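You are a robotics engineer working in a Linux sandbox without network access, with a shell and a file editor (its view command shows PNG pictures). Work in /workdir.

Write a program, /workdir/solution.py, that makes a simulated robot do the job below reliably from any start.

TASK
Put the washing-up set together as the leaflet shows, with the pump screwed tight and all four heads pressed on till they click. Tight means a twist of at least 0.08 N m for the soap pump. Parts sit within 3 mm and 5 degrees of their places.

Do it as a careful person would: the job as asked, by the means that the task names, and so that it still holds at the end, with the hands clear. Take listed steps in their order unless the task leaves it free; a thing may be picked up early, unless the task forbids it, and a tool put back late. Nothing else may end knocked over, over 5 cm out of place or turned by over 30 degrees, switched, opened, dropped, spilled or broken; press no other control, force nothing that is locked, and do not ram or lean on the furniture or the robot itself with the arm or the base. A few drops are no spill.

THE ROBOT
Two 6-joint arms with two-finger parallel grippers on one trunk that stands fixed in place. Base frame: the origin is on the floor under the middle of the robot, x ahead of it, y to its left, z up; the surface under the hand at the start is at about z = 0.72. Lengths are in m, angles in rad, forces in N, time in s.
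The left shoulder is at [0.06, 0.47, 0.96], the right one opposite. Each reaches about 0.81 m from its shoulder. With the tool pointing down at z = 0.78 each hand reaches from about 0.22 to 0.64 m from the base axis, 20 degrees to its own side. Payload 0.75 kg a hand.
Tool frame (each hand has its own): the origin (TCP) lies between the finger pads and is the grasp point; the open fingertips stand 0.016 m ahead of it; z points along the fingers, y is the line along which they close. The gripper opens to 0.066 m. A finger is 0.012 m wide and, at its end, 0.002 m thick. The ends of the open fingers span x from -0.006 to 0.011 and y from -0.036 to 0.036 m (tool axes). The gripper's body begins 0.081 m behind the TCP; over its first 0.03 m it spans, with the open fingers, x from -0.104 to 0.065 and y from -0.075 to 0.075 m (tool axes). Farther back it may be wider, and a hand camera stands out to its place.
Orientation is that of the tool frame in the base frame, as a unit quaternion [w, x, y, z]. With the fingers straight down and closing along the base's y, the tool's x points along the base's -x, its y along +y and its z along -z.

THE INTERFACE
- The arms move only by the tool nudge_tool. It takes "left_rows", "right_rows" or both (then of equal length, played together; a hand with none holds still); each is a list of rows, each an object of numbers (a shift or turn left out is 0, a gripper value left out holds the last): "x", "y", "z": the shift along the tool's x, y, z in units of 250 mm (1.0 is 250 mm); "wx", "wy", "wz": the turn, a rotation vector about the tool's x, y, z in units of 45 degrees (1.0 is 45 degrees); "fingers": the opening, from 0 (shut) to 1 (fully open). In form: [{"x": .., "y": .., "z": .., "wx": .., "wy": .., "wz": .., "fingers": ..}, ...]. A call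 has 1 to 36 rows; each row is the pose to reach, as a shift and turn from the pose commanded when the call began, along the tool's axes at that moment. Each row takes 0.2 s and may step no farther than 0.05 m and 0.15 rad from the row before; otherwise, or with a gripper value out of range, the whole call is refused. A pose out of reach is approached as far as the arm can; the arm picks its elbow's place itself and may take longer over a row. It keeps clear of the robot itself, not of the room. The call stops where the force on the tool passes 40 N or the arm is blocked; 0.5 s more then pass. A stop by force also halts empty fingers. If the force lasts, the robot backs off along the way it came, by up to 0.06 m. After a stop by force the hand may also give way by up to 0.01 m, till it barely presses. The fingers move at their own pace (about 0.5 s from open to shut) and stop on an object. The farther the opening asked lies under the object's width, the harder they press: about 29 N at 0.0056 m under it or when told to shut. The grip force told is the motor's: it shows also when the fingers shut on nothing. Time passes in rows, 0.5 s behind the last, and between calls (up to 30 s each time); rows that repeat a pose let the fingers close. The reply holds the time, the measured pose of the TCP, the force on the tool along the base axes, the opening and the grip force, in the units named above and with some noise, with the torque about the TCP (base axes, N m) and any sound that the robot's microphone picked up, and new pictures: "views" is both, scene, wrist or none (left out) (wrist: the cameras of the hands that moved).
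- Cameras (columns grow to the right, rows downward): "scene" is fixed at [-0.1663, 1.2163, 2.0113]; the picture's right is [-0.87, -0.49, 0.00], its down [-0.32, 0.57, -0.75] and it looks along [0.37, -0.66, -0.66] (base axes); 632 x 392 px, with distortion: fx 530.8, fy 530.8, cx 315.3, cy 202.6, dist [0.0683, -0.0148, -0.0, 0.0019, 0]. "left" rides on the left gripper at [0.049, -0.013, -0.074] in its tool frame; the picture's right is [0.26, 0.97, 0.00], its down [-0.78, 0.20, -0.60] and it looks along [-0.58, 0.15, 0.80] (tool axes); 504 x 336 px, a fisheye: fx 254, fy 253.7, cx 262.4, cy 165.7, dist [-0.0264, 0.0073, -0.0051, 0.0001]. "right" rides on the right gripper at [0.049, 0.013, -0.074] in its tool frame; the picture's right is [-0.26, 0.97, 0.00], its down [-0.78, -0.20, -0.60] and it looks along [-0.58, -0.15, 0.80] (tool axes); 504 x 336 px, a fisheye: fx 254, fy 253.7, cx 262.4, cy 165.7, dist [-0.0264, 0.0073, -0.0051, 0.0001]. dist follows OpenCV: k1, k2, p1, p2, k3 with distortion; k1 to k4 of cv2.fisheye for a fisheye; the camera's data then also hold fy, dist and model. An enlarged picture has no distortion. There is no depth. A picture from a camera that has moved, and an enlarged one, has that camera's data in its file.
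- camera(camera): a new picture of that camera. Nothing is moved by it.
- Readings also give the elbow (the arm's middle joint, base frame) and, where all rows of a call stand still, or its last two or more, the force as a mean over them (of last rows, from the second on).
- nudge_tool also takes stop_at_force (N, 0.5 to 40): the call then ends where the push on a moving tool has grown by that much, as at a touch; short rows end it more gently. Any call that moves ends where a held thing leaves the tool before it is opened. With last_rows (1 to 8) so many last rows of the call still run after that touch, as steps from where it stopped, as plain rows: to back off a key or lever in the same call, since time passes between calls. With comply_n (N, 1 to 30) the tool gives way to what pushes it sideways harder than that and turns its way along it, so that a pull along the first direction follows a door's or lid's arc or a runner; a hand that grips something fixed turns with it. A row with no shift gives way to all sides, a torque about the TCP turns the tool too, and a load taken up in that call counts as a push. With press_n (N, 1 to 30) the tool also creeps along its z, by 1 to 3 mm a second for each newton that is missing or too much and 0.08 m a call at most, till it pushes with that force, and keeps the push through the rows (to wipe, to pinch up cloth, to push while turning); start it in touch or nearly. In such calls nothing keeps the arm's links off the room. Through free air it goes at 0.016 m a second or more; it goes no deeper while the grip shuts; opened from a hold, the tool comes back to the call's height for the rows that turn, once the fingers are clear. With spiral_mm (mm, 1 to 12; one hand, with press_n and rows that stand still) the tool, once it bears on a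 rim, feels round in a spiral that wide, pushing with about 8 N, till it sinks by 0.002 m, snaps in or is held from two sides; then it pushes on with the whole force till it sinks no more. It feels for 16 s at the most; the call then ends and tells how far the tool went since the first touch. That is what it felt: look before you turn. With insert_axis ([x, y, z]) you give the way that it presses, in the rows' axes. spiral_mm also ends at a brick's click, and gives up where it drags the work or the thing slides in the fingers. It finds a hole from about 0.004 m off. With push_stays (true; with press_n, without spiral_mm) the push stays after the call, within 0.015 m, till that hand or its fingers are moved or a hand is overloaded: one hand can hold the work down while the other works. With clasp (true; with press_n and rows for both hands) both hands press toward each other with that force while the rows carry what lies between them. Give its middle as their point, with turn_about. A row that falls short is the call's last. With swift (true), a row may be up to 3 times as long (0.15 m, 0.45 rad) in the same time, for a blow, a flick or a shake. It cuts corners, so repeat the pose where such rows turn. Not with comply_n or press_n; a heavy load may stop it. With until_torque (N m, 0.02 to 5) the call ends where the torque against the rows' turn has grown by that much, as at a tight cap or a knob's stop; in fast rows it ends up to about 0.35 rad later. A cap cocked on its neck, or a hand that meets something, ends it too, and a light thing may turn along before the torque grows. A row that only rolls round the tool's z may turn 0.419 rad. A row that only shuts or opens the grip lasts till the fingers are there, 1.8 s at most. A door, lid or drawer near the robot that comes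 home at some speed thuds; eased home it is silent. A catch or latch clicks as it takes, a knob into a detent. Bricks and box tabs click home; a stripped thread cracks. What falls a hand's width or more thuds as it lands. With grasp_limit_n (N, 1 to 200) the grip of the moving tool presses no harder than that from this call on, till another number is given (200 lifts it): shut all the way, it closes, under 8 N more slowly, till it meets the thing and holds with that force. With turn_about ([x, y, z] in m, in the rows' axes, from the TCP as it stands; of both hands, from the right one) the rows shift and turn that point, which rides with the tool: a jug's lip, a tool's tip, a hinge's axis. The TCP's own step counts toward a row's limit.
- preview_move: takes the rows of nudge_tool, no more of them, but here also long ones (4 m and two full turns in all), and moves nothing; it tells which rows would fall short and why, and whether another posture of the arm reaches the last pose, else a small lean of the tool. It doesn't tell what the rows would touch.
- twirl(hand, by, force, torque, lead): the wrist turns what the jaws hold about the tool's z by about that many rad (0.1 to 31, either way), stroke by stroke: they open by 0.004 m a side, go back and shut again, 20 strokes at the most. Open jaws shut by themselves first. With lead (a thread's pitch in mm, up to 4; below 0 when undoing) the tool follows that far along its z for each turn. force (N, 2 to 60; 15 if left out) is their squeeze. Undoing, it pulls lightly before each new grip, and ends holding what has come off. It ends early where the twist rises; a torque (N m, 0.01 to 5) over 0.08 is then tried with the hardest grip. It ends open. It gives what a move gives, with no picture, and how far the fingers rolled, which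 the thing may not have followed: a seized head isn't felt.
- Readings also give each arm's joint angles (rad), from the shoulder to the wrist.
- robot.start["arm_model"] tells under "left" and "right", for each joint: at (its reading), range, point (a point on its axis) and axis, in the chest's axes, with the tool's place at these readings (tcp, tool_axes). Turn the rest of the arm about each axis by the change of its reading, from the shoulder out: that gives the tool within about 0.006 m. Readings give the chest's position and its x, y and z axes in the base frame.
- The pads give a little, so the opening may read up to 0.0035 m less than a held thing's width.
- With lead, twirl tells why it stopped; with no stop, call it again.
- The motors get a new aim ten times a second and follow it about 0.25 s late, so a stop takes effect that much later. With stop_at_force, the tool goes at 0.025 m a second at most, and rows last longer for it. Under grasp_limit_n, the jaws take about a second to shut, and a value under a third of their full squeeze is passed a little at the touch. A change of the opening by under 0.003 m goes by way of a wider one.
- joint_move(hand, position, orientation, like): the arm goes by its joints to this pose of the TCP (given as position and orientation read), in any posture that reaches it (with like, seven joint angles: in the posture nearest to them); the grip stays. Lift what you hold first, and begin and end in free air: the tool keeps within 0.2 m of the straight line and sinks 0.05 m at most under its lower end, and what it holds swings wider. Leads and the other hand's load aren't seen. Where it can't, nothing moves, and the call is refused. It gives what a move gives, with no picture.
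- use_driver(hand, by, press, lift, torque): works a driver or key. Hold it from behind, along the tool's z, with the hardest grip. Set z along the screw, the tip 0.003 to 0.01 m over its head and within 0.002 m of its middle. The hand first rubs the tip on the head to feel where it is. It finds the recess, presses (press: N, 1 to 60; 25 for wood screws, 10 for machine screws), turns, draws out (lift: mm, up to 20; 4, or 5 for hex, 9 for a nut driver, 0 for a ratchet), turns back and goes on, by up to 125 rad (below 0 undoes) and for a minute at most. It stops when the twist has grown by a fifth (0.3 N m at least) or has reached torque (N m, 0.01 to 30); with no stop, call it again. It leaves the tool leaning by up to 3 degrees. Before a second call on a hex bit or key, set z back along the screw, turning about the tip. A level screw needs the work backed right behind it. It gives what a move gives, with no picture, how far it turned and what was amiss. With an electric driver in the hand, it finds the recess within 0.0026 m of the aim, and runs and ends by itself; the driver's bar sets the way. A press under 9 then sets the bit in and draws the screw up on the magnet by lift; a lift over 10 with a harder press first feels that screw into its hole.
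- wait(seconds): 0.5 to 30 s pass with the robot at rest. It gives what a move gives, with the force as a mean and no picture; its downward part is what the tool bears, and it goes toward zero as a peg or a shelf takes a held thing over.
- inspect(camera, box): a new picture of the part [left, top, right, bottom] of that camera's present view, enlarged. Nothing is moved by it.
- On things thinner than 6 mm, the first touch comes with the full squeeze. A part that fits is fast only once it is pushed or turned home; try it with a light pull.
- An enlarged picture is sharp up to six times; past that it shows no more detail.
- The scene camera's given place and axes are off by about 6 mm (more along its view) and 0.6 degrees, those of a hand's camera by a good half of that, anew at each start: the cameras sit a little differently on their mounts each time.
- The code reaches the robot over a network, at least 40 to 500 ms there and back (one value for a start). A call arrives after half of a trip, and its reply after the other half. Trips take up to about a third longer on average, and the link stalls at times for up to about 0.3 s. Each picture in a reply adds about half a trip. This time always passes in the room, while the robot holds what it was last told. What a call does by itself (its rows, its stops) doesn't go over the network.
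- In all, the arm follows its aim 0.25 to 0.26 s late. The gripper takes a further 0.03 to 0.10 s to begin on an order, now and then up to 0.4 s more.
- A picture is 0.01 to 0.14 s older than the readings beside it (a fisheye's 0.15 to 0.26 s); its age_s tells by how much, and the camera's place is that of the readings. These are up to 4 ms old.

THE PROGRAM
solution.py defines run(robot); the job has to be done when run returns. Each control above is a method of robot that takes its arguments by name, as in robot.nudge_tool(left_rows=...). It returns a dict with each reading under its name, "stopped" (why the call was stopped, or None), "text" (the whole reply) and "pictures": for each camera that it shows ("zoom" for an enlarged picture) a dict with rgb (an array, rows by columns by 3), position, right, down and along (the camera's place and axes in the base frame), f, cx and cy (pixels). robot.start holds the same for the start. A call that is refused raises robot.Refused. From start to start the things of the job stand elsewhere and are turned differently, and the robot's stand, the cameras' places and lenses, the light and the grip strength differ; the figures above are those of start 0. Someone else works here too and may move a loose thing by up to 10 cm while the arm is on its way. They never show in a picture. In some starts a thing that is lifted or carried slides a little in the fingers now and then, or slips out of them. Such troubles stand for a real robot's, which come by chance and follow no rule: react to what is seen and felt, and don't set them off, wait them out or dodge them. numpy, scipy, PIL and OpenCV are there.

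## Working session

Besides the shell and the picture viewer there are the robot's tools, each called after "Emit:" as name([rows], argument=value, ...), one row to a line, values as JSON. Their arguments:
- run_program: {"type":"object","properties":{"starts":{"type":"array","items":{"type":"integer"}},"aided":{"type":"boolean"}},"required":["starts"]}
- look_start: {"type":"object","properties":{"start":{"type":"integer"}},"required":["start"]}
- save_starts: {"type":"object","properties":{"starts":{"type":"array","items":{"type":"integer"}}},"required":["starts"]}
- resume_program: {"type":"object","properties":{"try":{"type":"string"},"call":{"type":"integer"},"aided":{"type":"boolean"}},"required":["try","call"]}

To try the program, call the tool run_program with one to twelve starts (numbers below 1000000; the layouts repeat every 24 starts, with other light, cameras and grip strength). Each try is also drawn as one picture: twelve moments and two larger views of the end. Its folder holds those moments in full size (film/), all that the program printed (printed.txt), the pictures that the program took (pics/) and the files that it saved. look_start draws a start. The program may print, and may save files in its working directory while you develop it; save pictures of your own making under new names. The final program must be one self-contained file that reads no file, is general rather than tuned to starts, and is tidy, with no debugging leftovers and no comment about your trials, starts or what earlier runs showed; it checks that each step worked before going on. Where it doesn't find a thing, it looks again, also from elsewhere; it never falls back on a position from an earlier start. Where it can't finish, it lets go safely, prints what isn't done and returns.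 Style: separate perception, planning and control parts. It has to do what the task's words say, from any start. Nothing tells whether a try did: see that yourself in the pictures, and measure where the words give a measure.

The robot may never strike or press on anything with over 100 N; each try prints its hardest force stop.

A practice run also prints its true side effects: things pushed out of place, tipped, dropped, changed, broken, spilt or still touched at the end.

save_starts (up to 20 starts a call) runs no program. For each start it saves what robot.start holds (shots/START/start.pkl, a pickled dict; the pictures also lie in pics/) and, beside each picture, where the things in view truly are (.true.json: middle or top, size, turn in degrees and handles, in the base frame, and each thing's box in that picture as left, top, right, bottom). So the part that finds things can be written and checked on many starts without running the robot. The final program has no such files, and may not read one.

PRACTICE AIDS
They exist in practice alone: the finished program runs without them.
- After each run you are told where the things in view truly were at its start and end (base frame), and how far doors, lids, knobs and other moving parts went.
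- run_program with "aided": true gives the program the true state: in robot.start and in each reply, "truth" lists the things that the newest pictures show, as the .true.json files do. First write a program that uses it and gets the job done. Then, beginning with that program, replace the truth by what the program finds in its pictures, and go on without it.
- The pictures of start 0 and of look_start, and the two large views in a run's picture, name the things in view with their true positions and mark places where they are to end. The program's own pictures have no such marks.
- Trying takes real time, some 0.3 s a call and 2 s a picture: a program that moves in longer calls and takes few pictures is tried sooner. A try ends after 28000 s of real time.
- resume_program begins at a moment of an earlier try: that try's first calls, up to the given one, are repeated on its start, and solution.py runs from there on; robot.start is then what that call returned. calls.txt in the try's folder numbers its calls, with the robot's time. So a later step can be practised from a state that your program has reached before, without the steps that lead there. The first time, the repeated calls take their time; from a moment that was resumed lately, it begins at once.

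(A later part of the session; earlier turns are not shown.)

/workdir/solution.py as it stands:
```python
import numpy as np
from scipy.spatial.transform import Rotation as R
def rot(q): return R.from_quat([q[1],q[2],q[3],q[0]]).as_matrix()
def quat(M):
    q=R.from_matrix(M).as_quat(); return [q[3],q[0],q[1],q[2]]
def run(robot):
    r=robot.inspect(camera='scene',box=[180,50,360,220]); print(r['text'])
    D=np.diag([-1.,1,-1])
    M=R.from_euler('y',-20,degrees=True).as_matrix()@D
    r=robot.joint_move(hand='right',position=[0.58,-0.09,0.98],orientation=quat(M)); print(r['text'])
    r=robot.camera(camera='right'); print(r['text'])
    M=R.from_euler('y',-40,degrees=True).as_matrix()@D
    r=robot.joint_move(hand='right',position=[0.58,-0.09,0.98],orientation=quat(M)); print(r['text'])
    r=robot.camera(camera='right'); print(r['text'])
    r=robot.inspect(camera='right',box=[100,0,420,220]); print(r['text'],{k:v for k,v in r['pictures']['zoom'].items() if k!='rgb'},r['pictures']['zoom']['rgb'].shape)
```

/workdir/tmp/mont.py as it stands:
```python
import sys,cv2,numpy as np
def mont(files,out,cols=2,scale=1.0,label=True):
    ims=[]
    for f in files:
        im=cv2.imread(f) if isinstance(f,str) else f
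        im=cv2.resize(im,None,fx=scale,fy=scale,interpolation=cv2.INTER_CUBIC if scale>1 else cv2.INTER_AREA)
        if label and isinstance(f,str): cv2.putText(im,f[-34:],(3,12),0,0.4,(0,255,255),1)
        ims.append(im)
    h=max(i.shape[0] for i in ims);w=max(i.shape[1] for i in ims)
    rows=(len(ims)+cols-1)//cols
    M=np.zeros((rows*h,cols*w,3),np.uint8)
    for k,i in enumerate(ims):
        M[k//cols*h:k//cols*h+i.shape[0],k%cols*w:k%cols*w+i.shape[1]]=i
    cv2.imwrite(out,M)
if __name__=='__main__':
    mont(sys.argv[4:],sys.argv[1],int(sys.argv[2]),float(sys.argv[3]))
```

View /workdir/runs/003_start2/film.png

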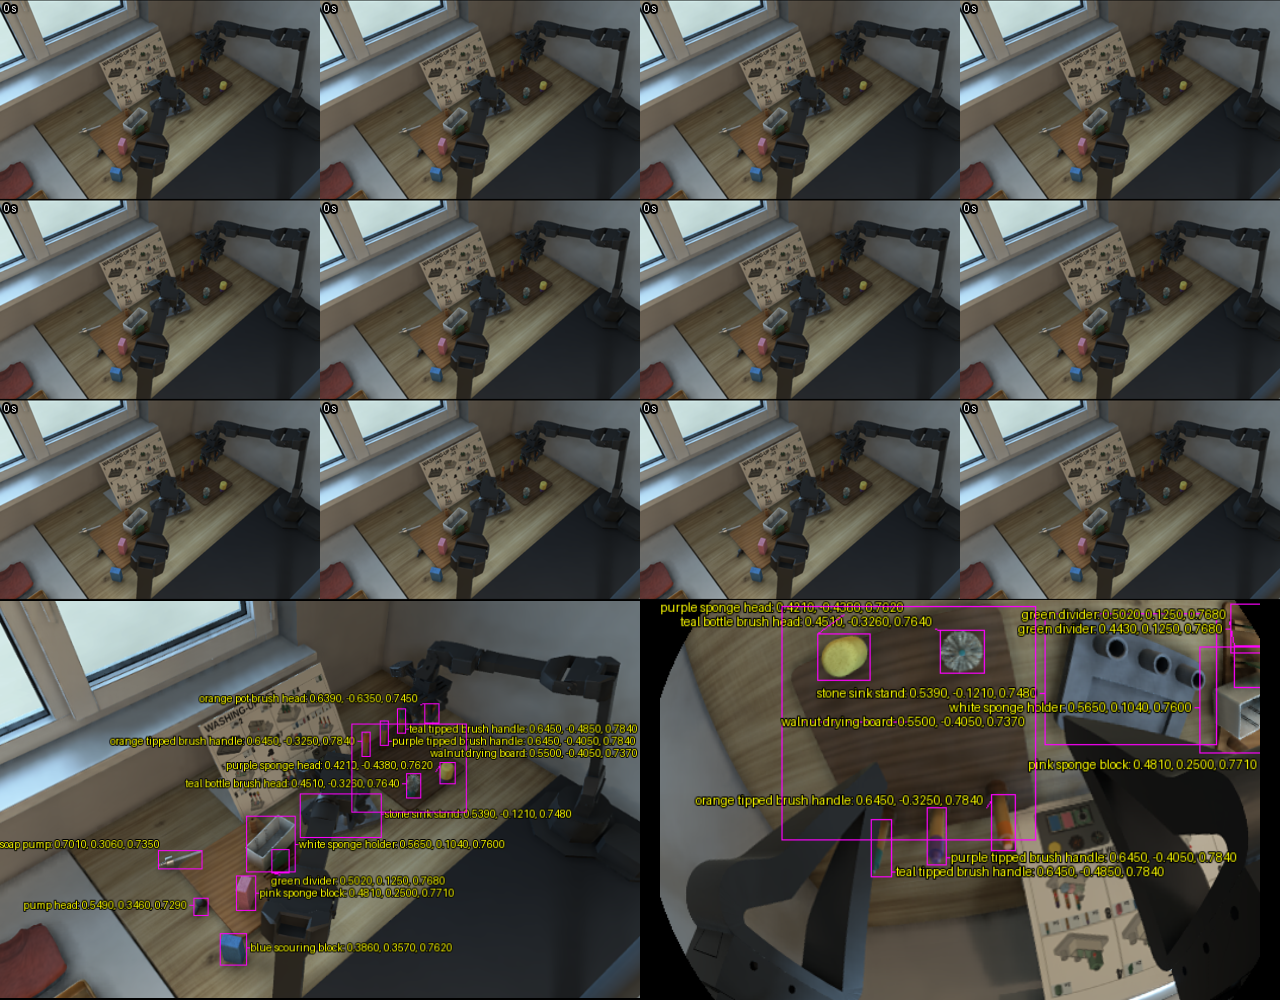

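```bash
cd /workdir; python3 - <<'E'
import pickle,numpy as np
np.set_printoptions(precision=4,suppress=True,linewidth=200)
for s in range(0,20):
    d=pickle.load(open(f'shots/{s}/start.pkl','rb'))
    print(s,d['chest position'],np.array(d['chest axes']).ravel()[[1,2,5]],d['left_position'],d['right_position'],d['pictures']['scene']['position'],d['pictures']['scene']['f'],d['pictures']['left']['f'],d['pictures']['left']['cx'],d['pictures']['right']['f'])
    if s<3:
      for h in('left','right'):
        m=d['arm_model'][h];P=np.array(m['point']+[m['tcp']])
        print('   ',P[1],np.linalg.norm(np.diff(P,axis=0),axis=1))
E
python3 - <<'E'
import json
names=None
for s in range(0,20):
    T={}
    for c in ['scene','left','right']:
        for t in json.load(open(f'/workdir/shots/{s}/pics/000_{c}.true.json'))['things']:
            T[(t['name'],tuple(t['centre']))]=t
    o=[]
    for t in T.values():
        n=t['name']
        if 'divider' in n or 'teal tip' in n or 'purple tip' in n : continue
        sh={'stone sink stand':'ST','white sponge holder':'HO','green soap dispenser':'DI','pink sponge block':'PK','blue scouring block':'BL','orange tipped brush handle':'oh','soap pump':'PU','pump head':'PH','teal bottle brush head':'TE','orange pot brush head':'OR','purple sponge head':'PP'}.get(n,n[:4])
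        o.append(f"{sh}({t['centre'][0]*100:.0f},{t['centre'][1]*100:.0f},y{t['yaw']:.0f},t{t['tilt']})")
    print(s,' '.join(o))
E
```

```text
0 [0.0, 0.0002, 0.96] [0. 0. 0.] [0.3761, 0.1804, 1.0139] [0.3352, -0.1086, 1.0142] [-0.1663  1.2163  2.0113] 530.8 254.0 262.4 254.0
    [0.06 0.47 0.  ] [0.048  0.     0.3059 0.2001 0.0999 0.1047 0.095 ]
    [ 0.06 -0.47  0.  ] [0.0481 0.     0.3059 0.2    0.1    0.1047 0.095 ]
1 [0.0, -0.0001, 0.96] [0. 0. 0.] [0.2807, 0.066, 1.0518] [0.315, -0.1591, 1.0371] [-0.0659  0.7519  1.8508] 530.8 254.0 262.4 254.0
    [0.06 0.47 0.  ] [0.0481 0.     0.3059 0.2    0.1    0.1047 0.095 ]
    [ 0.06 -0.47  0.  ] [0.048  0.     0.3058 0.2    0.1    0.1048 0.095 ]
2 [0.0, 0.0, 0.96] [0. 0. 0.] [0.3413, 0.0884, 1.0122] [0.4671, -0.3313, 0.9896] [-0.1534  0.5856  1.9255] 530.8 254.0 262.4 254.0
    [0.06 0.47 0.  ] [0.048  0.     0.3059 0.2    0.1    0.1047 0.095 ]
    [ 0.06 -0.47  0.  ] [0.048  0.     0.3059 0.1999 0.1    0.1047 0.095 ]
3 [-0.0001, 0.0002, 0.9599] [0. 0. 0.] [0.3265, 0.1331, 0.9902] [0.2805, -0.067, 1.0615] [-0.1615  1.0183  2.1581] 530.8 254.0 262.4 254.0
4 [0.0001, 0.0001, 0.9601] [0.0004 0.     0.    ] [0.2761, 0.0834, 1.066] [0.3458, -0.2335, 1.0095] [0.2224 0.699  1.4644] 407.4 254.0 262.4 254.0
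5 [0.0001, 0.0001, 0.9599] [0.0004 0.     0.    ] [0.3181, 0.1531, 1.0249] [0.3756, -0.1815, 1.0134] [0.2076 0.6752 1.5973] 367.9 254.0 262.4 254.0
6 [-0.0001, -0.0001, 0.9598] [0. 0. 0.] [0.3336, 0.1139, 0.9979] [0.2698, -0.1027, 1.061] [-0.0482  1.3642  1.7171] 530.8 254.0 262.4 254.0
7 [0.0001, 0.0002, 0.96] [0. 0. 0.] [0.3388, 0.0995, 1.0318] [0.3165, -0.1563, 1.0272] [0.208  0.5211 1.6618] 350.9 254.0 262.4 254.0
8 [-0.0001, 0.0, 0.9599] [0. 0. 0.] [0.4003, 0.1147, 0.963] [0.3197, -0.1493, 1.0221] [0.101  0.501  1.6417] 393.7 254.0 262.4 254.0
9 [-0.0, 0.0001, 0.9601] [0.0004 0.     0.    ] [0.3395, 0.0951, 1.011] [0.3723, -0.1861, 0.9911] [0.1533 1.0244 1.5693] 530.8 254.0 262.4 254.0
10 [0.0, 0.0, 0.9601] [0.0004 0.     0.    ] [0.3388, 0.095, 0.9687] [0.3584, -0.2132, 1.0171] [0.1641 0.6017 1.764 ] 387.4 254.0 262.4 254.0
11 [-0.0001, 0.0, 0.9602] [0. 0. 0.] [0.3437, 0.0764, 0.9683] [0.3583, -0.2131, 0.9894] [-0.0155  0.6927  1.9171] 518.9 254.0 262.4 254.0
12 [-0.0001, 0.0, 0.96] [0. 0. 0.] [0.4049, 0.0982, 0.9605] [0.3858, -0.2228, 0.9897] [-0.3162  1.6683  2.177 ] 530.8 254.0 262.4 254.0
13 [0.0001, 0.0001, 0.9599] [0.0004 0.     0.    ] [0.3449, 0.0715, 0.9949] [0.3474, -0.2314, 1.0576] [0.2369 0.7403 1.4517] 433.5 254.0 262.4 254.0
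14 [-0.0001, -0.0001, 0.9602] [0. 0. 0.] [0.3477, 0.0577, 1.0299] [0.4223, -0.3096, 1.0123] [0.1208 0.3388 1.7026] 364.3 254.0 262.4 254.0
15 [0.0001, 0.0002, 0.9599] [0. 0. 0.] [0.3493, 0.2285, 1.0084] [0.337, -0.1043, 1.0357] [0.2436 0.7626 1.4647] 357.9 254.0 262.4 254.0
16 [-0.0, -0.0, 0.96] [0.0004 0.     0.    ] [0.3354, 0.1099, 0.9851] [0.3175, -0.1529, 1.0655] [ 0.0494 -0.475   1.6882] 460.8 254.0 262.4 254.0
17 [-0.0001, -0.0001, 0.9601] [0. 0. 0.] [0.3341, 0.1132, 1.0096] [0.3858, -0.2542, 1.0388] [-0.1881  1.0299  2.1673] 530.8 254.0 262.4 254.0
18 [-0.0001, -0.0, 0.9602] [0. 0. 0.] [0.3841, 0.1624, 0.9656] [0.3354, -0.1068, 1.0086] [0.0267 0.5083 1.6524] 417.6 254.0 262.4 254.0
19 [-0.0001, 0.0001, 0.9598] [0. 0. 0.] [0.3759, 0.1813, 0.9665] [0.3292, -0.1258, 1.0316] [-0.3036  0.866   2.2166] 530.8 254.0 262.4 254.0
0 ST(37,0,y129,t0) HO(66,41,y174,t0) DI(38,42,y6,t90) PK(37,31,y104,t0) BL(62,33,y25,t0) oh(70,-22,y-90,t0) PU(56,46,y17,t76) PH(60,15,y-121,t0) TE(54,-26,y35,t0) OR(56,-47,y179,t0) PP(40,-29,y77,t91) beec(60,30,y-90,t0)
1 ST(36,-4,y-4,t0) HO(70,28,y176,t7) DI(55,24,y-23,t0) PK(53,-1,y-120,t0) BL(56,38,y-103,t90) oh(64,-32,y-90,t0) PU(66,14,y-176,t88) PH(58,15,y-113,t0) TE(74,-42,y-105,t0) OR(49,-17,y-38,t0) PP(64,-10,y39,t0) beec(55,20,y-90,t0)
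2 ST(54,-12,y70,t0) HO(56,10,y102,t0) DI(38,22,y-141,t10) PK(48,25,y-147,t0) BL(39,36,y125,t0) oh(64,-32,y-90,t0) PU(70,31,y162,t90) PH(55,35,y-162,t29) TE(45,-33,y-17,t0) OR(64,-64,y-109,t180) PP(42,-44,y-180,t0) waln(55,-40,y-90,t0)
3 ST(55,-1,y-54,t0) HO(71,30,y-45,t6) DI(29,17,y-110,t0) PK(33,27,y84,t90) BL(34,42,y15,t90) oh(64,-22,y-90,t0) PU(41,33,y120,t88) PH(55,46,y70,t0) TE(38,-14,y5,t0) OR(47,-30,y111,t0) PP(40,-25,y129,t0) beec(55,30,y-90,t0)
4 ST(55,-11,y90,t0) HO(68,24,y-113,t0) DI(58,8,y68,t0) PK(43,-7,y79,t0) BL(31,29,y-41,t0) oh(64,-32,y-90,t0) PU(48,21,y-57,t90) PH(65,-10,y-168,t0) TE(77,-34,y102,t90) OR(50,-34,y139,t0) PP(35,-6,y-20,t0) waln(55,-40,y-90,t0)
5 ST(56,-3,y-66,t0) HO(62,42,y97,t0) DI(36,10,y-80,t0) PK(36,18,y-80,t0) BL(36,38,y-66,t90) oh(64,-22,y-90,t0) PU(37,3,y-32,t90) PH(54,14,y1,t0) TE(35,-8,y-43,t0) OR(46,-25,y-153,t0) PP(59,-36,y-4,t0) waln(55,-30,y-90,t0)
6 ST(52,-5,y1,t0) HO(70,33,y-11,t6) DI(34,28,y-14,t0) PK(32,16,y151,t0) BL(43,36,y-141,t0) oh(64,-22,y-90,t0) PU(50,15,y-71,t90) PH(46,9,y165,t0) TE(42,-27,y70,t0) OR(48,-46,y-54,t0) PP(37,-4,y-68,t0) beec(55,30,y-90,t0)
7 ST(42,-5,y-25,t0) HO(67,35,y-179,t0) DI(33,11,y160,t0) PK(35,27,y71,t0) BL(55,18,y-94,t0) oh(64,-28,y-90,t0) PU(74,28,y135,t90) PH(43,40,y159,t29) TE(73,-32,y-102,t0) OR(53,-34,y-73,t0) PP(66,-59,y-81,t180) beec(55,24,y-90,t0)
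8 ST(40,-9,y-96,t0) HO(64,13,y-36,t0) DI(71,36,y-59,t0) PK(65,46,y78,t0) BL(40,29,y-125,t90) oh(70,-28,y-90,t0) PU(57,2,y-23,t90) PH(47,6,y-30,t0) TE(53,-28,y-108,t0) OR(57,-53,y-17,t0) PP(80,-40,y-132,t0) beec(60,24,y-90,t0)
9 ST(47,-7,y6,t0) HO(76,25,y-18,t6) DI(35,13,y-145,t0) PK(59,31,y28,t0) BL(40,30,y-52,t90) oh(70,-28,y-90,t0) PU(67,36,y-32,t90) PH(43,6,y91,t0) TE(60,-34,y30,t0) OR(44,-28,y8,t0) PP(65,-52,y-144,t0) waln(60,-36,y-90,t0)
10 ST(53,-0,y-3,t0) HO(56,46,y-88,t5) DI(49,9,y-93,t74) PK(37,26,y-114,t90) BL(30,17,y-101,t0) oh(64,-22,y-90,t0) PU(64,45,y-156,t90) PH(58,23,y63,t0) TE(38,-23,y30,t0) OR(62,-48,y-140,t0) PP(52,-47,y-114,t0) waln(55,-30,y-90,t0)
11 ST(54,-2,y77,t0) HO(72,32,y116,t7) DI(32,32,y12,t90) PK(34,2,y86,t0) BL(41,9,y86,t0) oh(64,-22,y-90,t0) PU(57,14,y-41,t88) PH(58,46,y15,t0) TE(63,-46,y-179,t0) OR(51,-34,y170,t0) PP(43,-37,y104,t0) waln(55,-30,y-90,t0)
12 ST(45,-13,y-81,t0) HO(64,22,y-94,t0) DI(54,40,y159,t90) PK(33,19,y87,t0) BL(48,24,y102,t0) oh(70,-32,y-90,t0) PU(42,13,y-113,t90) PH(44,7,y5,t0) TE(46,-32,y-52,t0) OR(60,-32,y91,t0) PP(76,-53,y-102,t0) beec(60,20,y-90,t0)
13 ST(55,1,y93,t0) HO(70,37,y-91,t14) DI(50,39,y118,t0) PK(62,36,y-43,t0) BL(42,10,y-110,t0) oh(64,-22,y-90,t0) PU(35,12,y-84,t90) PH(61,23,y51,t0) TE(32,-36,y94,t90) OR(51,-34,y-27,t0) PP(38,-13,y-172,t0) waln(55,-30,y-90,t0)
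14 ST(41,-15,y-12,t0) HO(60,14,y53,t0) DI(56,32,y138,t0) PK(72,19,y-79,t0) BL(35,14,y10,t90) oh(64,-32,y-90,t0) PU(48,5,y52,t96) PH(37,31,y36,t0) TE(57,-22,y113,t0) OR(62,-57,y-105,t0) PP(46,-30,y11,t0) waln(55,-40,y-90,t0)
15 ST(53,1,y-94,t0) HO(75,30,y31,t4) DI(60,42,y-109,t0) PK(30,21,y84,t0) BL(45,36,y12,t0) oh(64,-22,y-90,t0) PU(54,47,y-158,t90) PH(41,5,y-3,t0) TE(35,-7,y-73,t0) OR(57,-34,y90,t0) PP(43,-33,y-158,t0) beec(55,30,y-90,t0)
16 ST(53,-0,y-136,t0) HO(66,42,y-111,t0) DI(48,48,y137,t0) PK(66,30,y165,t0) BL(33,21,y-106,t0) oh(64,-22,y-90,t0) PU(37,31,y23,t90) PH(56,41,y89,t0) TE(43,-38,y141,t0) OR(51,-23,y128,t0) PP(48,-47,y-147,t0) beec(55,30,y-90,t0)
17 ST(52,-6,y-26,t0) HO(36,17,y110,t0) DI(38,32,y-161,t0) PK(75,31,y179,t90) BL(36,40,y-94,t0) oh(64,-28,y-90,t0) PU(64,38,y-47,t88) PH(49,10,y26,t30) TE(60,-53,y139,t0) OR(45,-60,y164,t180) PP(46,-16,y-13,t91) waln(55,-36,y-90,t0)
18 ST(45,1,y-89,t0) HO(65,40,y-73,t0) DI(54,50,y-61,t0) PK(76,31,y-135,t0) BL(52,29,y59,t0) oh(64,-22,y-90,t0) PU(50,34,y-73,t88) PH(37,41,y-104,t0) TE(50,-12,y-1,t90) OR(39,-16,y-172,t0) PP(63,-50,y-175,t91) beec(55,30,y-90,t0)
19 ST(43,-4,y24,t0) HO(66,40,y106,t0) DI(55,9,y-86,t90) PK(30,16,y171,t0) BL(36,31,y-36,t0) oh(64,-22,y-90,t0) PU(65,-10,y-10,t90) PH(50,29,y10,t0) TE(45,-18,y90,t0) OR(59,-34,y-104,t0) PP(60,-42,y-26,t0) beec(55,30,y-90,t0)
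```

View /workdir/runs/003_start2/pics/001_zoom.png

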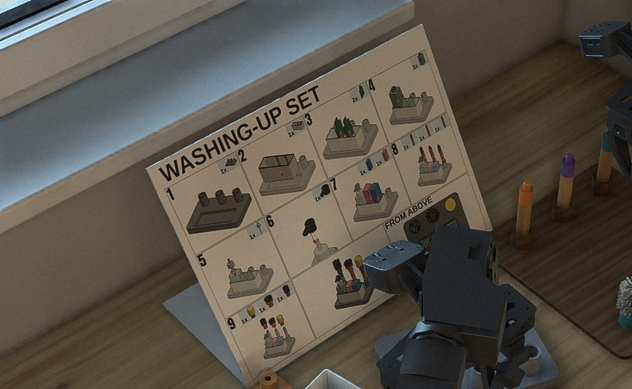

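```bash
cd /workdir; mkdir -p dev; cat > dev/lib0.py <<'E'
import numpy as np, pickle, time, cv2
from scipy.spatial.transform import Rotation as Rot
np.set_printoptions(precision=4,suppress=True,linewidth=200)
def qmat(q): return Rot.from_quat([q[1],q[2],q[3],q[0]]).as_matrix()
def quat(M):
    q=Rot.from_matrix(M).as_quat(); return [float(q[3]),float(q[0]),float(q[1]),float(q[2])]
def rv(v): return Rot.from_rotvec(v).as_matrix()
def lg(M): return Rot.from_matrix(M).as_rotvec()
def Rx(a): return rv([a,0,0])
def Ry(a): return rv([0,a,0])
def Rz(a): return rv([0,0,a])
def T(R=np.eye(3),p=(0,0,0)):
    M=np.eye(4);M[:3,:3]=R;M[:3,3]=p;return M
inv=np.linalg.inv
SG={'left':-1,'right':1}
def SH(h): return np.array([0.06,-0.47*SG[h],0.96])
L1=np.hypot(.3,.06);A1=np.arctan2(.06,.3);L2=.3;L3=.1997
def fk(h,q):
    s=SG[h];R=Rz(s*q[0]);p=SH(h)+R@Ry(q[1]+A1)@[0,0,L1]
    R=R@Ry(q[1]+q[2]);p=p+R[:,2]*L2
    R=R@Rz(s*q[3])@Ry(q[4])@Rz(s*q[5])
    return T(R,p+R[:,2]*L3)
def J(r,h): return np.array(r[h+'_joint angles'])[[0,1,3,4,5,6]]
def P(r,h): return T(qmat(r[h+'_orientation']),r[h+'_position'])
def tool(h,p,tilt=0,roll=0):
    d=np.array(p)-SH(h);az=np.arctan2(d[1],d[0])
    return T(Rz(az)@Ry(np.pi-np.radians(tilt))@Rz(np.radians(roll)),p)
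class Bot:
    def __init__(s,robot):
        s.r=robot;s.last=robot.start;s.cmd={h:P(robot.start,h) for h in SG};s.log=[]
    def rows(s,h,G,n,f=None):
        D=inv(s.cmd[h])@G;w=lg(D[:3,:3]);t=D[:3,3]
        o=[]
        for i in range(1,n+1):
            a=i/n
            d=dict(zip(['x','y','z','wx','wy','wz'],[float(v) for v in np.r_[t*a/.25,w*a/(np.pi/4)]]))
            if f is not None:d['fingers']=f
            o.append(d)
        return o
    def go(s,left=None,right=None,f=None,step=.04,hold=1,**kw):
        G={h:g for h,g in(('left',left),('right',right)) if g is not None}
        n=1
        for h,g in G.items():
            D=inv(s.cmd[h])@g
            n=max(n,int(np.ceil(np.linalg.norm(D[:3,3])/step)),int(np.ceil(np.linalg.norm(lg(D[:3,:3]))/.13)))
        a={}
        for h,g in G.items():
            rr=s.rows(h,g,n,f);a[h+'_rows']=rr+[rr[-1]]*hold
        s.last=s.r.nudge_tool(**a,**kw)
        for h,g in G.items(): s.cmd[h]=g
        if s.last['stopped']: print('STOP',s.last['stopped'])
        return s.last
    def cam(s,c):
        r=s.r.camera(camera=c);s.log.append((c,None,r,{k:v for k,v in s.last.items() if k!='pictures'}));return r
    def zoom(s,c,box):
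        r=s.r.inspect(camera=c,box=[int(b) for b in box]);s.log.append((c,box,r,{k:v for k,v in s.last.items() if k!='pictures'}));return r
    def save(s): pickle.dump(s.log,open('log.pkl','wb'))
def proj(c,X):
    X=np.atleast_2d(X)
    Y=(X-c['position'])@np.array([c['right'],c['down'],c['along']]).T
    m=c.get('model')
    if m=='fisheye':
        r=np.hypot(Y[:,0],Y[:,1]);t=np.arctan2(r,Y[:,2]);k=c['dist']
        td=t*(1+k[0]*t**2+k[1]*t**4+k[2]*t**6+k[3]*t**8);u=Y[:,:2]*(td/np.maximum(r,1e-9))[:,None]
    else:
        u=Y[:,:2]/Y[:,2:]
        if m=='radial':
            k=c['dist'];r2=(u**2).sum(1)[:,None];u=u*(1+k[0]*r2+k[1]*r2**2)
    return u*[c['f'],c.get('fy',c['f'])]+[c['cx'],c['cy']]
E
cat > dev/e1.py <<'E'
def run(robot):
    b=Bot(robot)
    print(robot.start['truth'][:2])
    r=b.go(left=tool('left',[0.3,0.45,1.05]),right=tool('right',[0.56,-0.14,1.0],15,30)); print(r['text']); print(r.keys())
    for h in SG: print(b.cmd[h],P(r,h),fk(h,J(r,h)),sep='\n')
    r=b.cam('right'); print(r['text'],r.keys())
    b.cam('scene')
    for box in ([100,100,400,300],[0,0,504,336],[200,100,300,200]):
        r=b.zoom('right',box); print(r['text'],{k:v for k,v in r['pictures']['zoom'].items() if k!='rgb'},r['pictures']['zoom']['rgb'].shape)
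    for box in ([190,80,290,145],[250,60,350,125],[215,140,315,205],[260,110,360,175],[0,0,632,392]):
        r=b.zoom('scene',box); print(r['text'],{k:v for k,v in r['pictures']['zoom'].items() if k!='rgb'},r['pictures']['zoom']['rgb'].shape)
    b.save()
E
cat dev/lib0.py dev/e1.py > solution.py
```

```text
(no output)
```

Emit:
run_program(starts=[2], aided=true)

```text
start 2: the program ran to its end; ended at 5 s after 11 calls; force stops 0; side effects: none; picture: runs/004_start2/film.png
truly, at the start (base frame, m): stone sink stand middle [0.539, -0.121, 0.748], turned 70.0 degrees; white sponge holder middle [0.565, 0.104, 0.76], turned 102.0 degrees; green divider middle [0.443, 0.125, 0.768], turned -90.0 degrees; green divider middle [0.502, 0.125, 0.768], turned -90.0 degrees; green soap dispenser middle [0.377, 0.22, 0.775], turned -141.0 degrees; pink sponge block middle [0.481, 0.25, 0.771], turned -147.0 degrees; blue scouring block middle [0.386, 0.357, 0.762], turned 125.0 degrees; teal tipped brush handle middle [0.645, -0.485, 0.784], turned -90.0 degrees; orange tipped brush handle middle [0.645, -0.325, 0.784], turned -90.0 degrees; purple tipped brush handle middle [0.645, -0.405, 0.784], turned -90.0 degrees; soap pump middle [0.701, 0.306, 0.735], turned 162.0 degrees; pump head middle [0.549, 0.346, 0.729], turned -162.0 degrees; teal bottle brush head middle [0.451, -0.326, 0.764], turned -17.0 degrees; orange pot brush head middle [0.639, -0.635, 0.745], turned -109.0 degrees; purple sponge head middle [0.421, -0.438, 0.762], turned -180.0 degrees; walnut drying board middle [0.55, -0.405, 0.737], turned -90.0 degrees
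truly, at the end (base frame, m): stone sink stand middle [0.539, -0.121, 0.748], turned 70.0 degrees; white sponge holder middle [0.565, 0.104, 0.76], turned 102.0 degrees; green divider middle [0.443, 0.125, 0.768], turned -90.0 degrees; green divider middle [0.502, 0.125, 0.768], turned -90.0 degrees; green soap dispenser middle [0.377, 0.22, 0.775], turned -141.0 degrees; pink sponge block middle [0.481, 0.25, 0.771], turned -147.0 degrees; blue scouring block middle [0.386, 0.357, 0.762], turned 125.0 degrees; teal tipped brush handle middle [0.645, -0.485, 0.784], turned -90.0 degrees; orange tipped brush handle middle [0.645, -0.325, 0.784], turned -90.0 degrees; purple tipped brush handle middle [0.645, -0.405, 0.784], turned -90.0 degrees; soap pump middle [0.701, 0.306, 0.735], turned 162.0 degrees; pump head middle [0.549, 0.346, 0.729], turned -162.0 degrees; teal bottle brush head middle [0.451, -0.326, 0.764], turned -17.0 degrees; orange pot brush head middle [0.639, -0.635, 0.745], turned -109.0 degrees; purple sponge head middle [0.421, -0.438, 0.762], turned -180.0 degrees; leaflet middle [0.786, -0.105, 0.853], turned -90.0 degrees
  0.1214 -0.9675  0.9996]
 [ 0.      0.      0.      1.    ]]
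taken dict_keys(['stopped', 'text', 'taken', 'truth', 'pictures'])
1.27 times; it has an f, cx and cy of its own {'position': array([ 0.4978, -0.1384,  1.0623]), 'right': array([0.1746, 0.9688, 0.176 ]), 'down': array([ 0.6425, -0.2475,  0.7251]), 'along': array([ 0.7461, -0.0135, -0.6657]), 'f': 323.4, 'cx': 280.3, 'cy': 186.6, 'age_s': 0.175} (504, 504, 3)
0.46 times; it has an f, cx and cy of its own {'position': array([ 0.4978, -0.1384,  1.0623]), 'right': array([0.1746, 0.9688, 0.176 ]), 'down': array([ 0.6425, -0.2476,  0.7251]), 'along': array([ 0.7461, -0.0135, -0.6656]), 'f': 117.5, 'cx': 251.8, 'cy': 251.8, 'age_s': 0.202} (504, 504, 3)
4.83 times; it has an f, cx and cy of its own {'position': array([ 0.4979, -0.1384,  1.0623]), 'right': array([0.1746, 0.9688, 0.176 ]), 'down': array([ 0.6425, -0.2476,  0.7252]), 'along': array([ 0.7461, -0.0135, -0.6656]), 'f': 1226.2, 'cx': 315.9, 'cy': 333.0, 'age_s': 0.186} (504, 504, 3)
6.01 times; it has an f, cx and cy of its own {'position': array([-0.1534,  0.5856,  1.9255]), 'right': array([-0.6624, -0.7492,  0.    ]), 'down': array([-0.5738,  0.5074, -0.6429]), 'along': array([ 0.4816, -0.4258, -0.766 ]), 'f': 3189.5, 'cx': 767.2, 'cy': 734.2, 'age_s': 0.044} (389, 632, 3)
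6.03 times; it has an f, cx and cy of its own {'position': array([-0.1534,  0.5856,  1.9255]), 'right': array([-0.6624, -0.7492,  0.    ]), 'down': array([-0.5738,  0.5074, -0.6429]), 'along': array([ 0.4816, -0.4258, -0.766 ]), 'f': 3201.7, 'cx': 408.3, 'cy': 856.2, 'age_s': 0.042} (389, 632, 3)
6.00 times; it has an f, cx and cy of its own {'position': array([-0.1534,  0.5856,  1.9255]), 'right': array([-0.6624, -0.7492,  0.    ]), 'down': array([-0.5738,  0.5074, -0.6429]), 'along': array([ 0.4816, -0.4258, -0.766 ]), 'f': 3185.5, 'cx': 617.4, 'cy': 374.9, 'age_s': 0.049} (389, 632, 3)
6.01 times; it has an f, cx and cy of its own {'position': array([-0.1534,  0.5856,  1.9255]), 'right': array([-0.6624, -0.7492,  0.    ]), 'down': array([-0.5738,  0.5074, -0.6429]), 'along': array([ 0.4816, -0.4258, -0.766 ]), 'f': 3189.5, 'cx': 347.8, 'cy': 555.1, 'age_s': 0.023} (389, 632, 3)
1.00 times; it has an f, cx and cy of its own {'position': array([-0.1534,  0.5856,  1.9255]), 'right': array([-0.6624, -0.7492,  0.    ]), 'down': array([-0.5738,  0.5074, -0.6429]), 'along': array([ 0.4816, -0.4258, -0.766 ]), 'f': 532.0, 'cx': 316.2, 'cy': 201.1, 'age_s': 0.03} (389, 632, 3)
```

```bash
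cd /workdir; R=runs/004_start2; head -48 $R/printed.txt | cut -c1-400; cat $R/calls.txt; ls $R $R/pics; python3 tmp/mont.py tmp/a.png 2 1.4 $R/pics/00{4,7,8,9}_zoom.png
```

```text
[{'name': 'stone sink stand', 'centre': [0.539, -0.121, 0.748], 'size': [0.2, 0.14, 0.055], 'yaw': 70.0, 'tilt': 0, 'foot_top_z': [0.72, 0.775]}, {'name': 'white sponge holder', 'centre': [0.565, 0.104, 0.76], 'size': [0.136, 0.06, 0.062], 'yaw': 102.0, 'tilt': 0, 'foot_top_z': [0.729, 0.791]}]
time_s: 2.8
left_position: [0.3027, 0.4514, 1.0499]
left_orientation: [0.001, 0.04, 0.999, -0.008]
left_wrist_force: [6.9, -1.3, 2.6]
left_moment: [0.07, -0.28, -0.01]
left_gripper_width: 0.0659
left_grasp_force: 0.1
left_joint angles: [0.063, -0.382, 0.0, 1.99, 0.016, 1.532, -0.019]
left_elbow: [0.0029, 0.4739, 1.2609]
right_position: [0.5602, -0.1391, 0.9999]
right_orientation: [0.111, -0.031, 0.991, 0.065]
right_wrist_force: [-17.0, -12.9, -6.5]
right_moment: [0.24, -0.21, 0.01]
right_gripper_width: 0.0659
right_grasp_force: 0.0
right_joint angles: [0.586, 0.799, 0.0, 0.548, -0.005, 1.539, 0.52]
right_elbow: [0.274, -0.3281, 1.1271]
left joints allow a turn about the tool's z of: [2.967, -2.967]
right joints allow a turn about the tool's z of: [2.443, -3.491]
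chest position: [0.0, 0.0, 0.96]
chest axes: [[1.0, 0.0, 0.0], [0.0, 1.0, 0.0], [0.0, 0.0, 1.0]]
dict_keys(['stopped', 'text', 'time_s', 'left_position', 'left_orientation', 'left_wrist_force', 'left_moment', 'left_gripper_width', 'left_grasp_force', 'left_joint angles', 'left_elbow', 'right_position', 'right_orientation', 'right_wrist_force', 'right_moment', 'right_gripper_width', 'right_grasp_force', 'right_joint angles', 'right_elbow', "left joints allow a turn about the tool's z of", "rig
[[-0.9965  0.083   0.      0.3   ]
 [ 0.083   0.9965 -0.      0.45  ]
 [-0.      0.     -1.      1.05  ]
 [ 0.      0.      0.      1.    ]]
[[-0.9968  0.08    0.0014  0.3027]
 [ 0.0799  0.9967 -0.0161  0.4514]
 [-0.0026 -0.0159 -0.9999  1.0499]
 [ 0.      0.      0.      1.    ]]
[[-0.9967  0.0813  0.0006  0.3033]
 [ 0.0813  0.9966 -0.0161  0.4515]
 [-0.0019 -0.016  -0.9999  1.0499]
 [ 0.      0.      0.      1.    ]]
[[-0.9736 -0.074   0.216   0.56  ]
 [-0.0435  0.9888  0.1426 -0.14  ]
 [-0.2241  0.1294 -0.9659  1.    ]
 [ 0.      0.      0.      1.    ]]
[[-0.9734 -0.0759  0.2161  0.5602]
 [-0.047   0.9896  0.1358 -0.1391]
 [-0.2241  0.122  -0.9669  0.9999]
 [ 0.      0.      0.      1.    ]]
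[[-0.9738 -0.0786  0.2134  0.5603]
 [-0.0502  0.9895  0.1357 -0.1391]
 [-0.2218  0.1214 -0.9675  0.9996]
 [ 0.      0.      0.      1.    ]]
taken dict_keys(['stopped', 'text', 'taken', 'truth', 'pictures'])
1 2.8 s nudge_tool
2 3.0 s camera
3 3.2 s camera
4 3.5 s inspect
5 3.7 s inspect
6 4.0 s inspect
7 4.2 s inspect
8 4.4 s inspect
9 4.7 s inspect
10 4.9 s inspect
11 5.2 s inspect
runs/004_start2:
calls.txt
film
film.png
log.pkl
pics
printed.txt
solution.py

runs/004_start2/pics:
000_left.json
000_left.png
000_right.json
000_right.png
000_scene.json
000_scene.png
002_right.json
002_right.png
003_scene.json
003_scene.png
004_zoom.json
004_zoom.png
005_zoom.json
005_zoom.png
006_zoom.json
006_zoom.png
007_zoom.json
007_zoom.png
008_zoom.json
008_zoom.png
009_zoom.json
009_zoom.png
010_zoom.json
010_zoom.png
011_zoom.json
011_zoom.png
```

View /workdir/tmp/a.png

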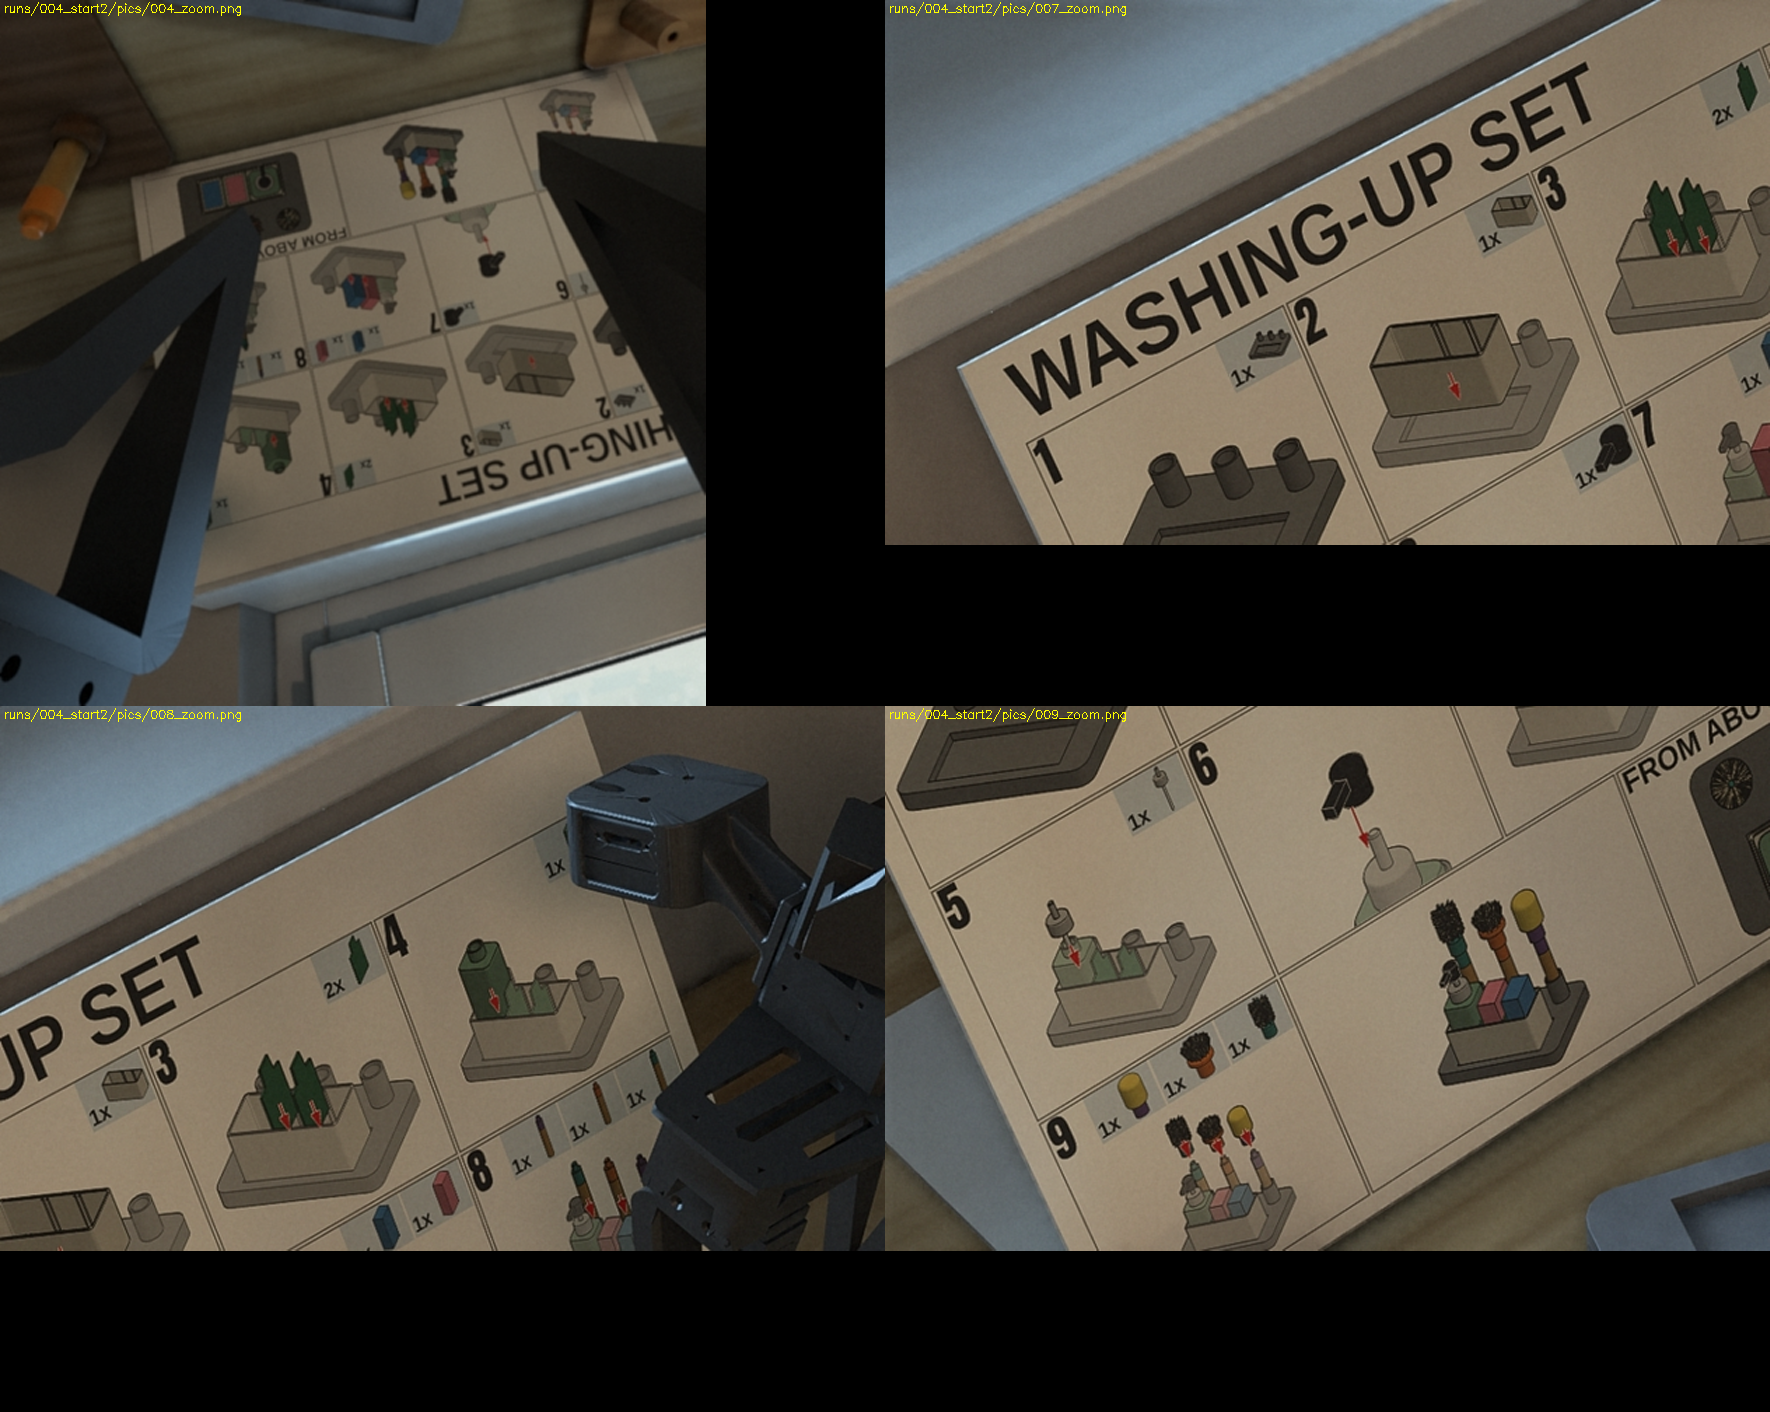

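```bash
cd /workdir; cat > dev/e2.py <<'E'
def zbox(c,X,half):
    u=proj(c,X)[0];d=np.linalg.norm(np.array(X)-c['position']);w=max(half/d*c['f'],33)
    return [max(0,u[0]-w*1.6),max(0,u[1]-w),min(631,u[0]+w*1.6),min(391,u[1]+w)]
def run(robot):
    b=Bot(robot)
    r=b.go(left=tool('left',[0.25,0.25,1.05]),right=tool('right',[0.25,-0.25,1.05]))
    r=b.cam('scene');c=r['pictures']['scene']
    tr={t['name']:t for t in robot.start['truth']+r['truth']}
    o=np.array(tr['orange tipped brush handle']['centre'])
    L=o+[0.141,0.22,0.069]
    b.zoom('scene',zbox(c,L,0.17))
    b.zoom('scene',zbox(c,L+[-0.05,-0.08,-0.08],0.08))
    b.save()
E
cat dev/lib0.py dev/e2.py > solution.py
```

```text
(no output)
```

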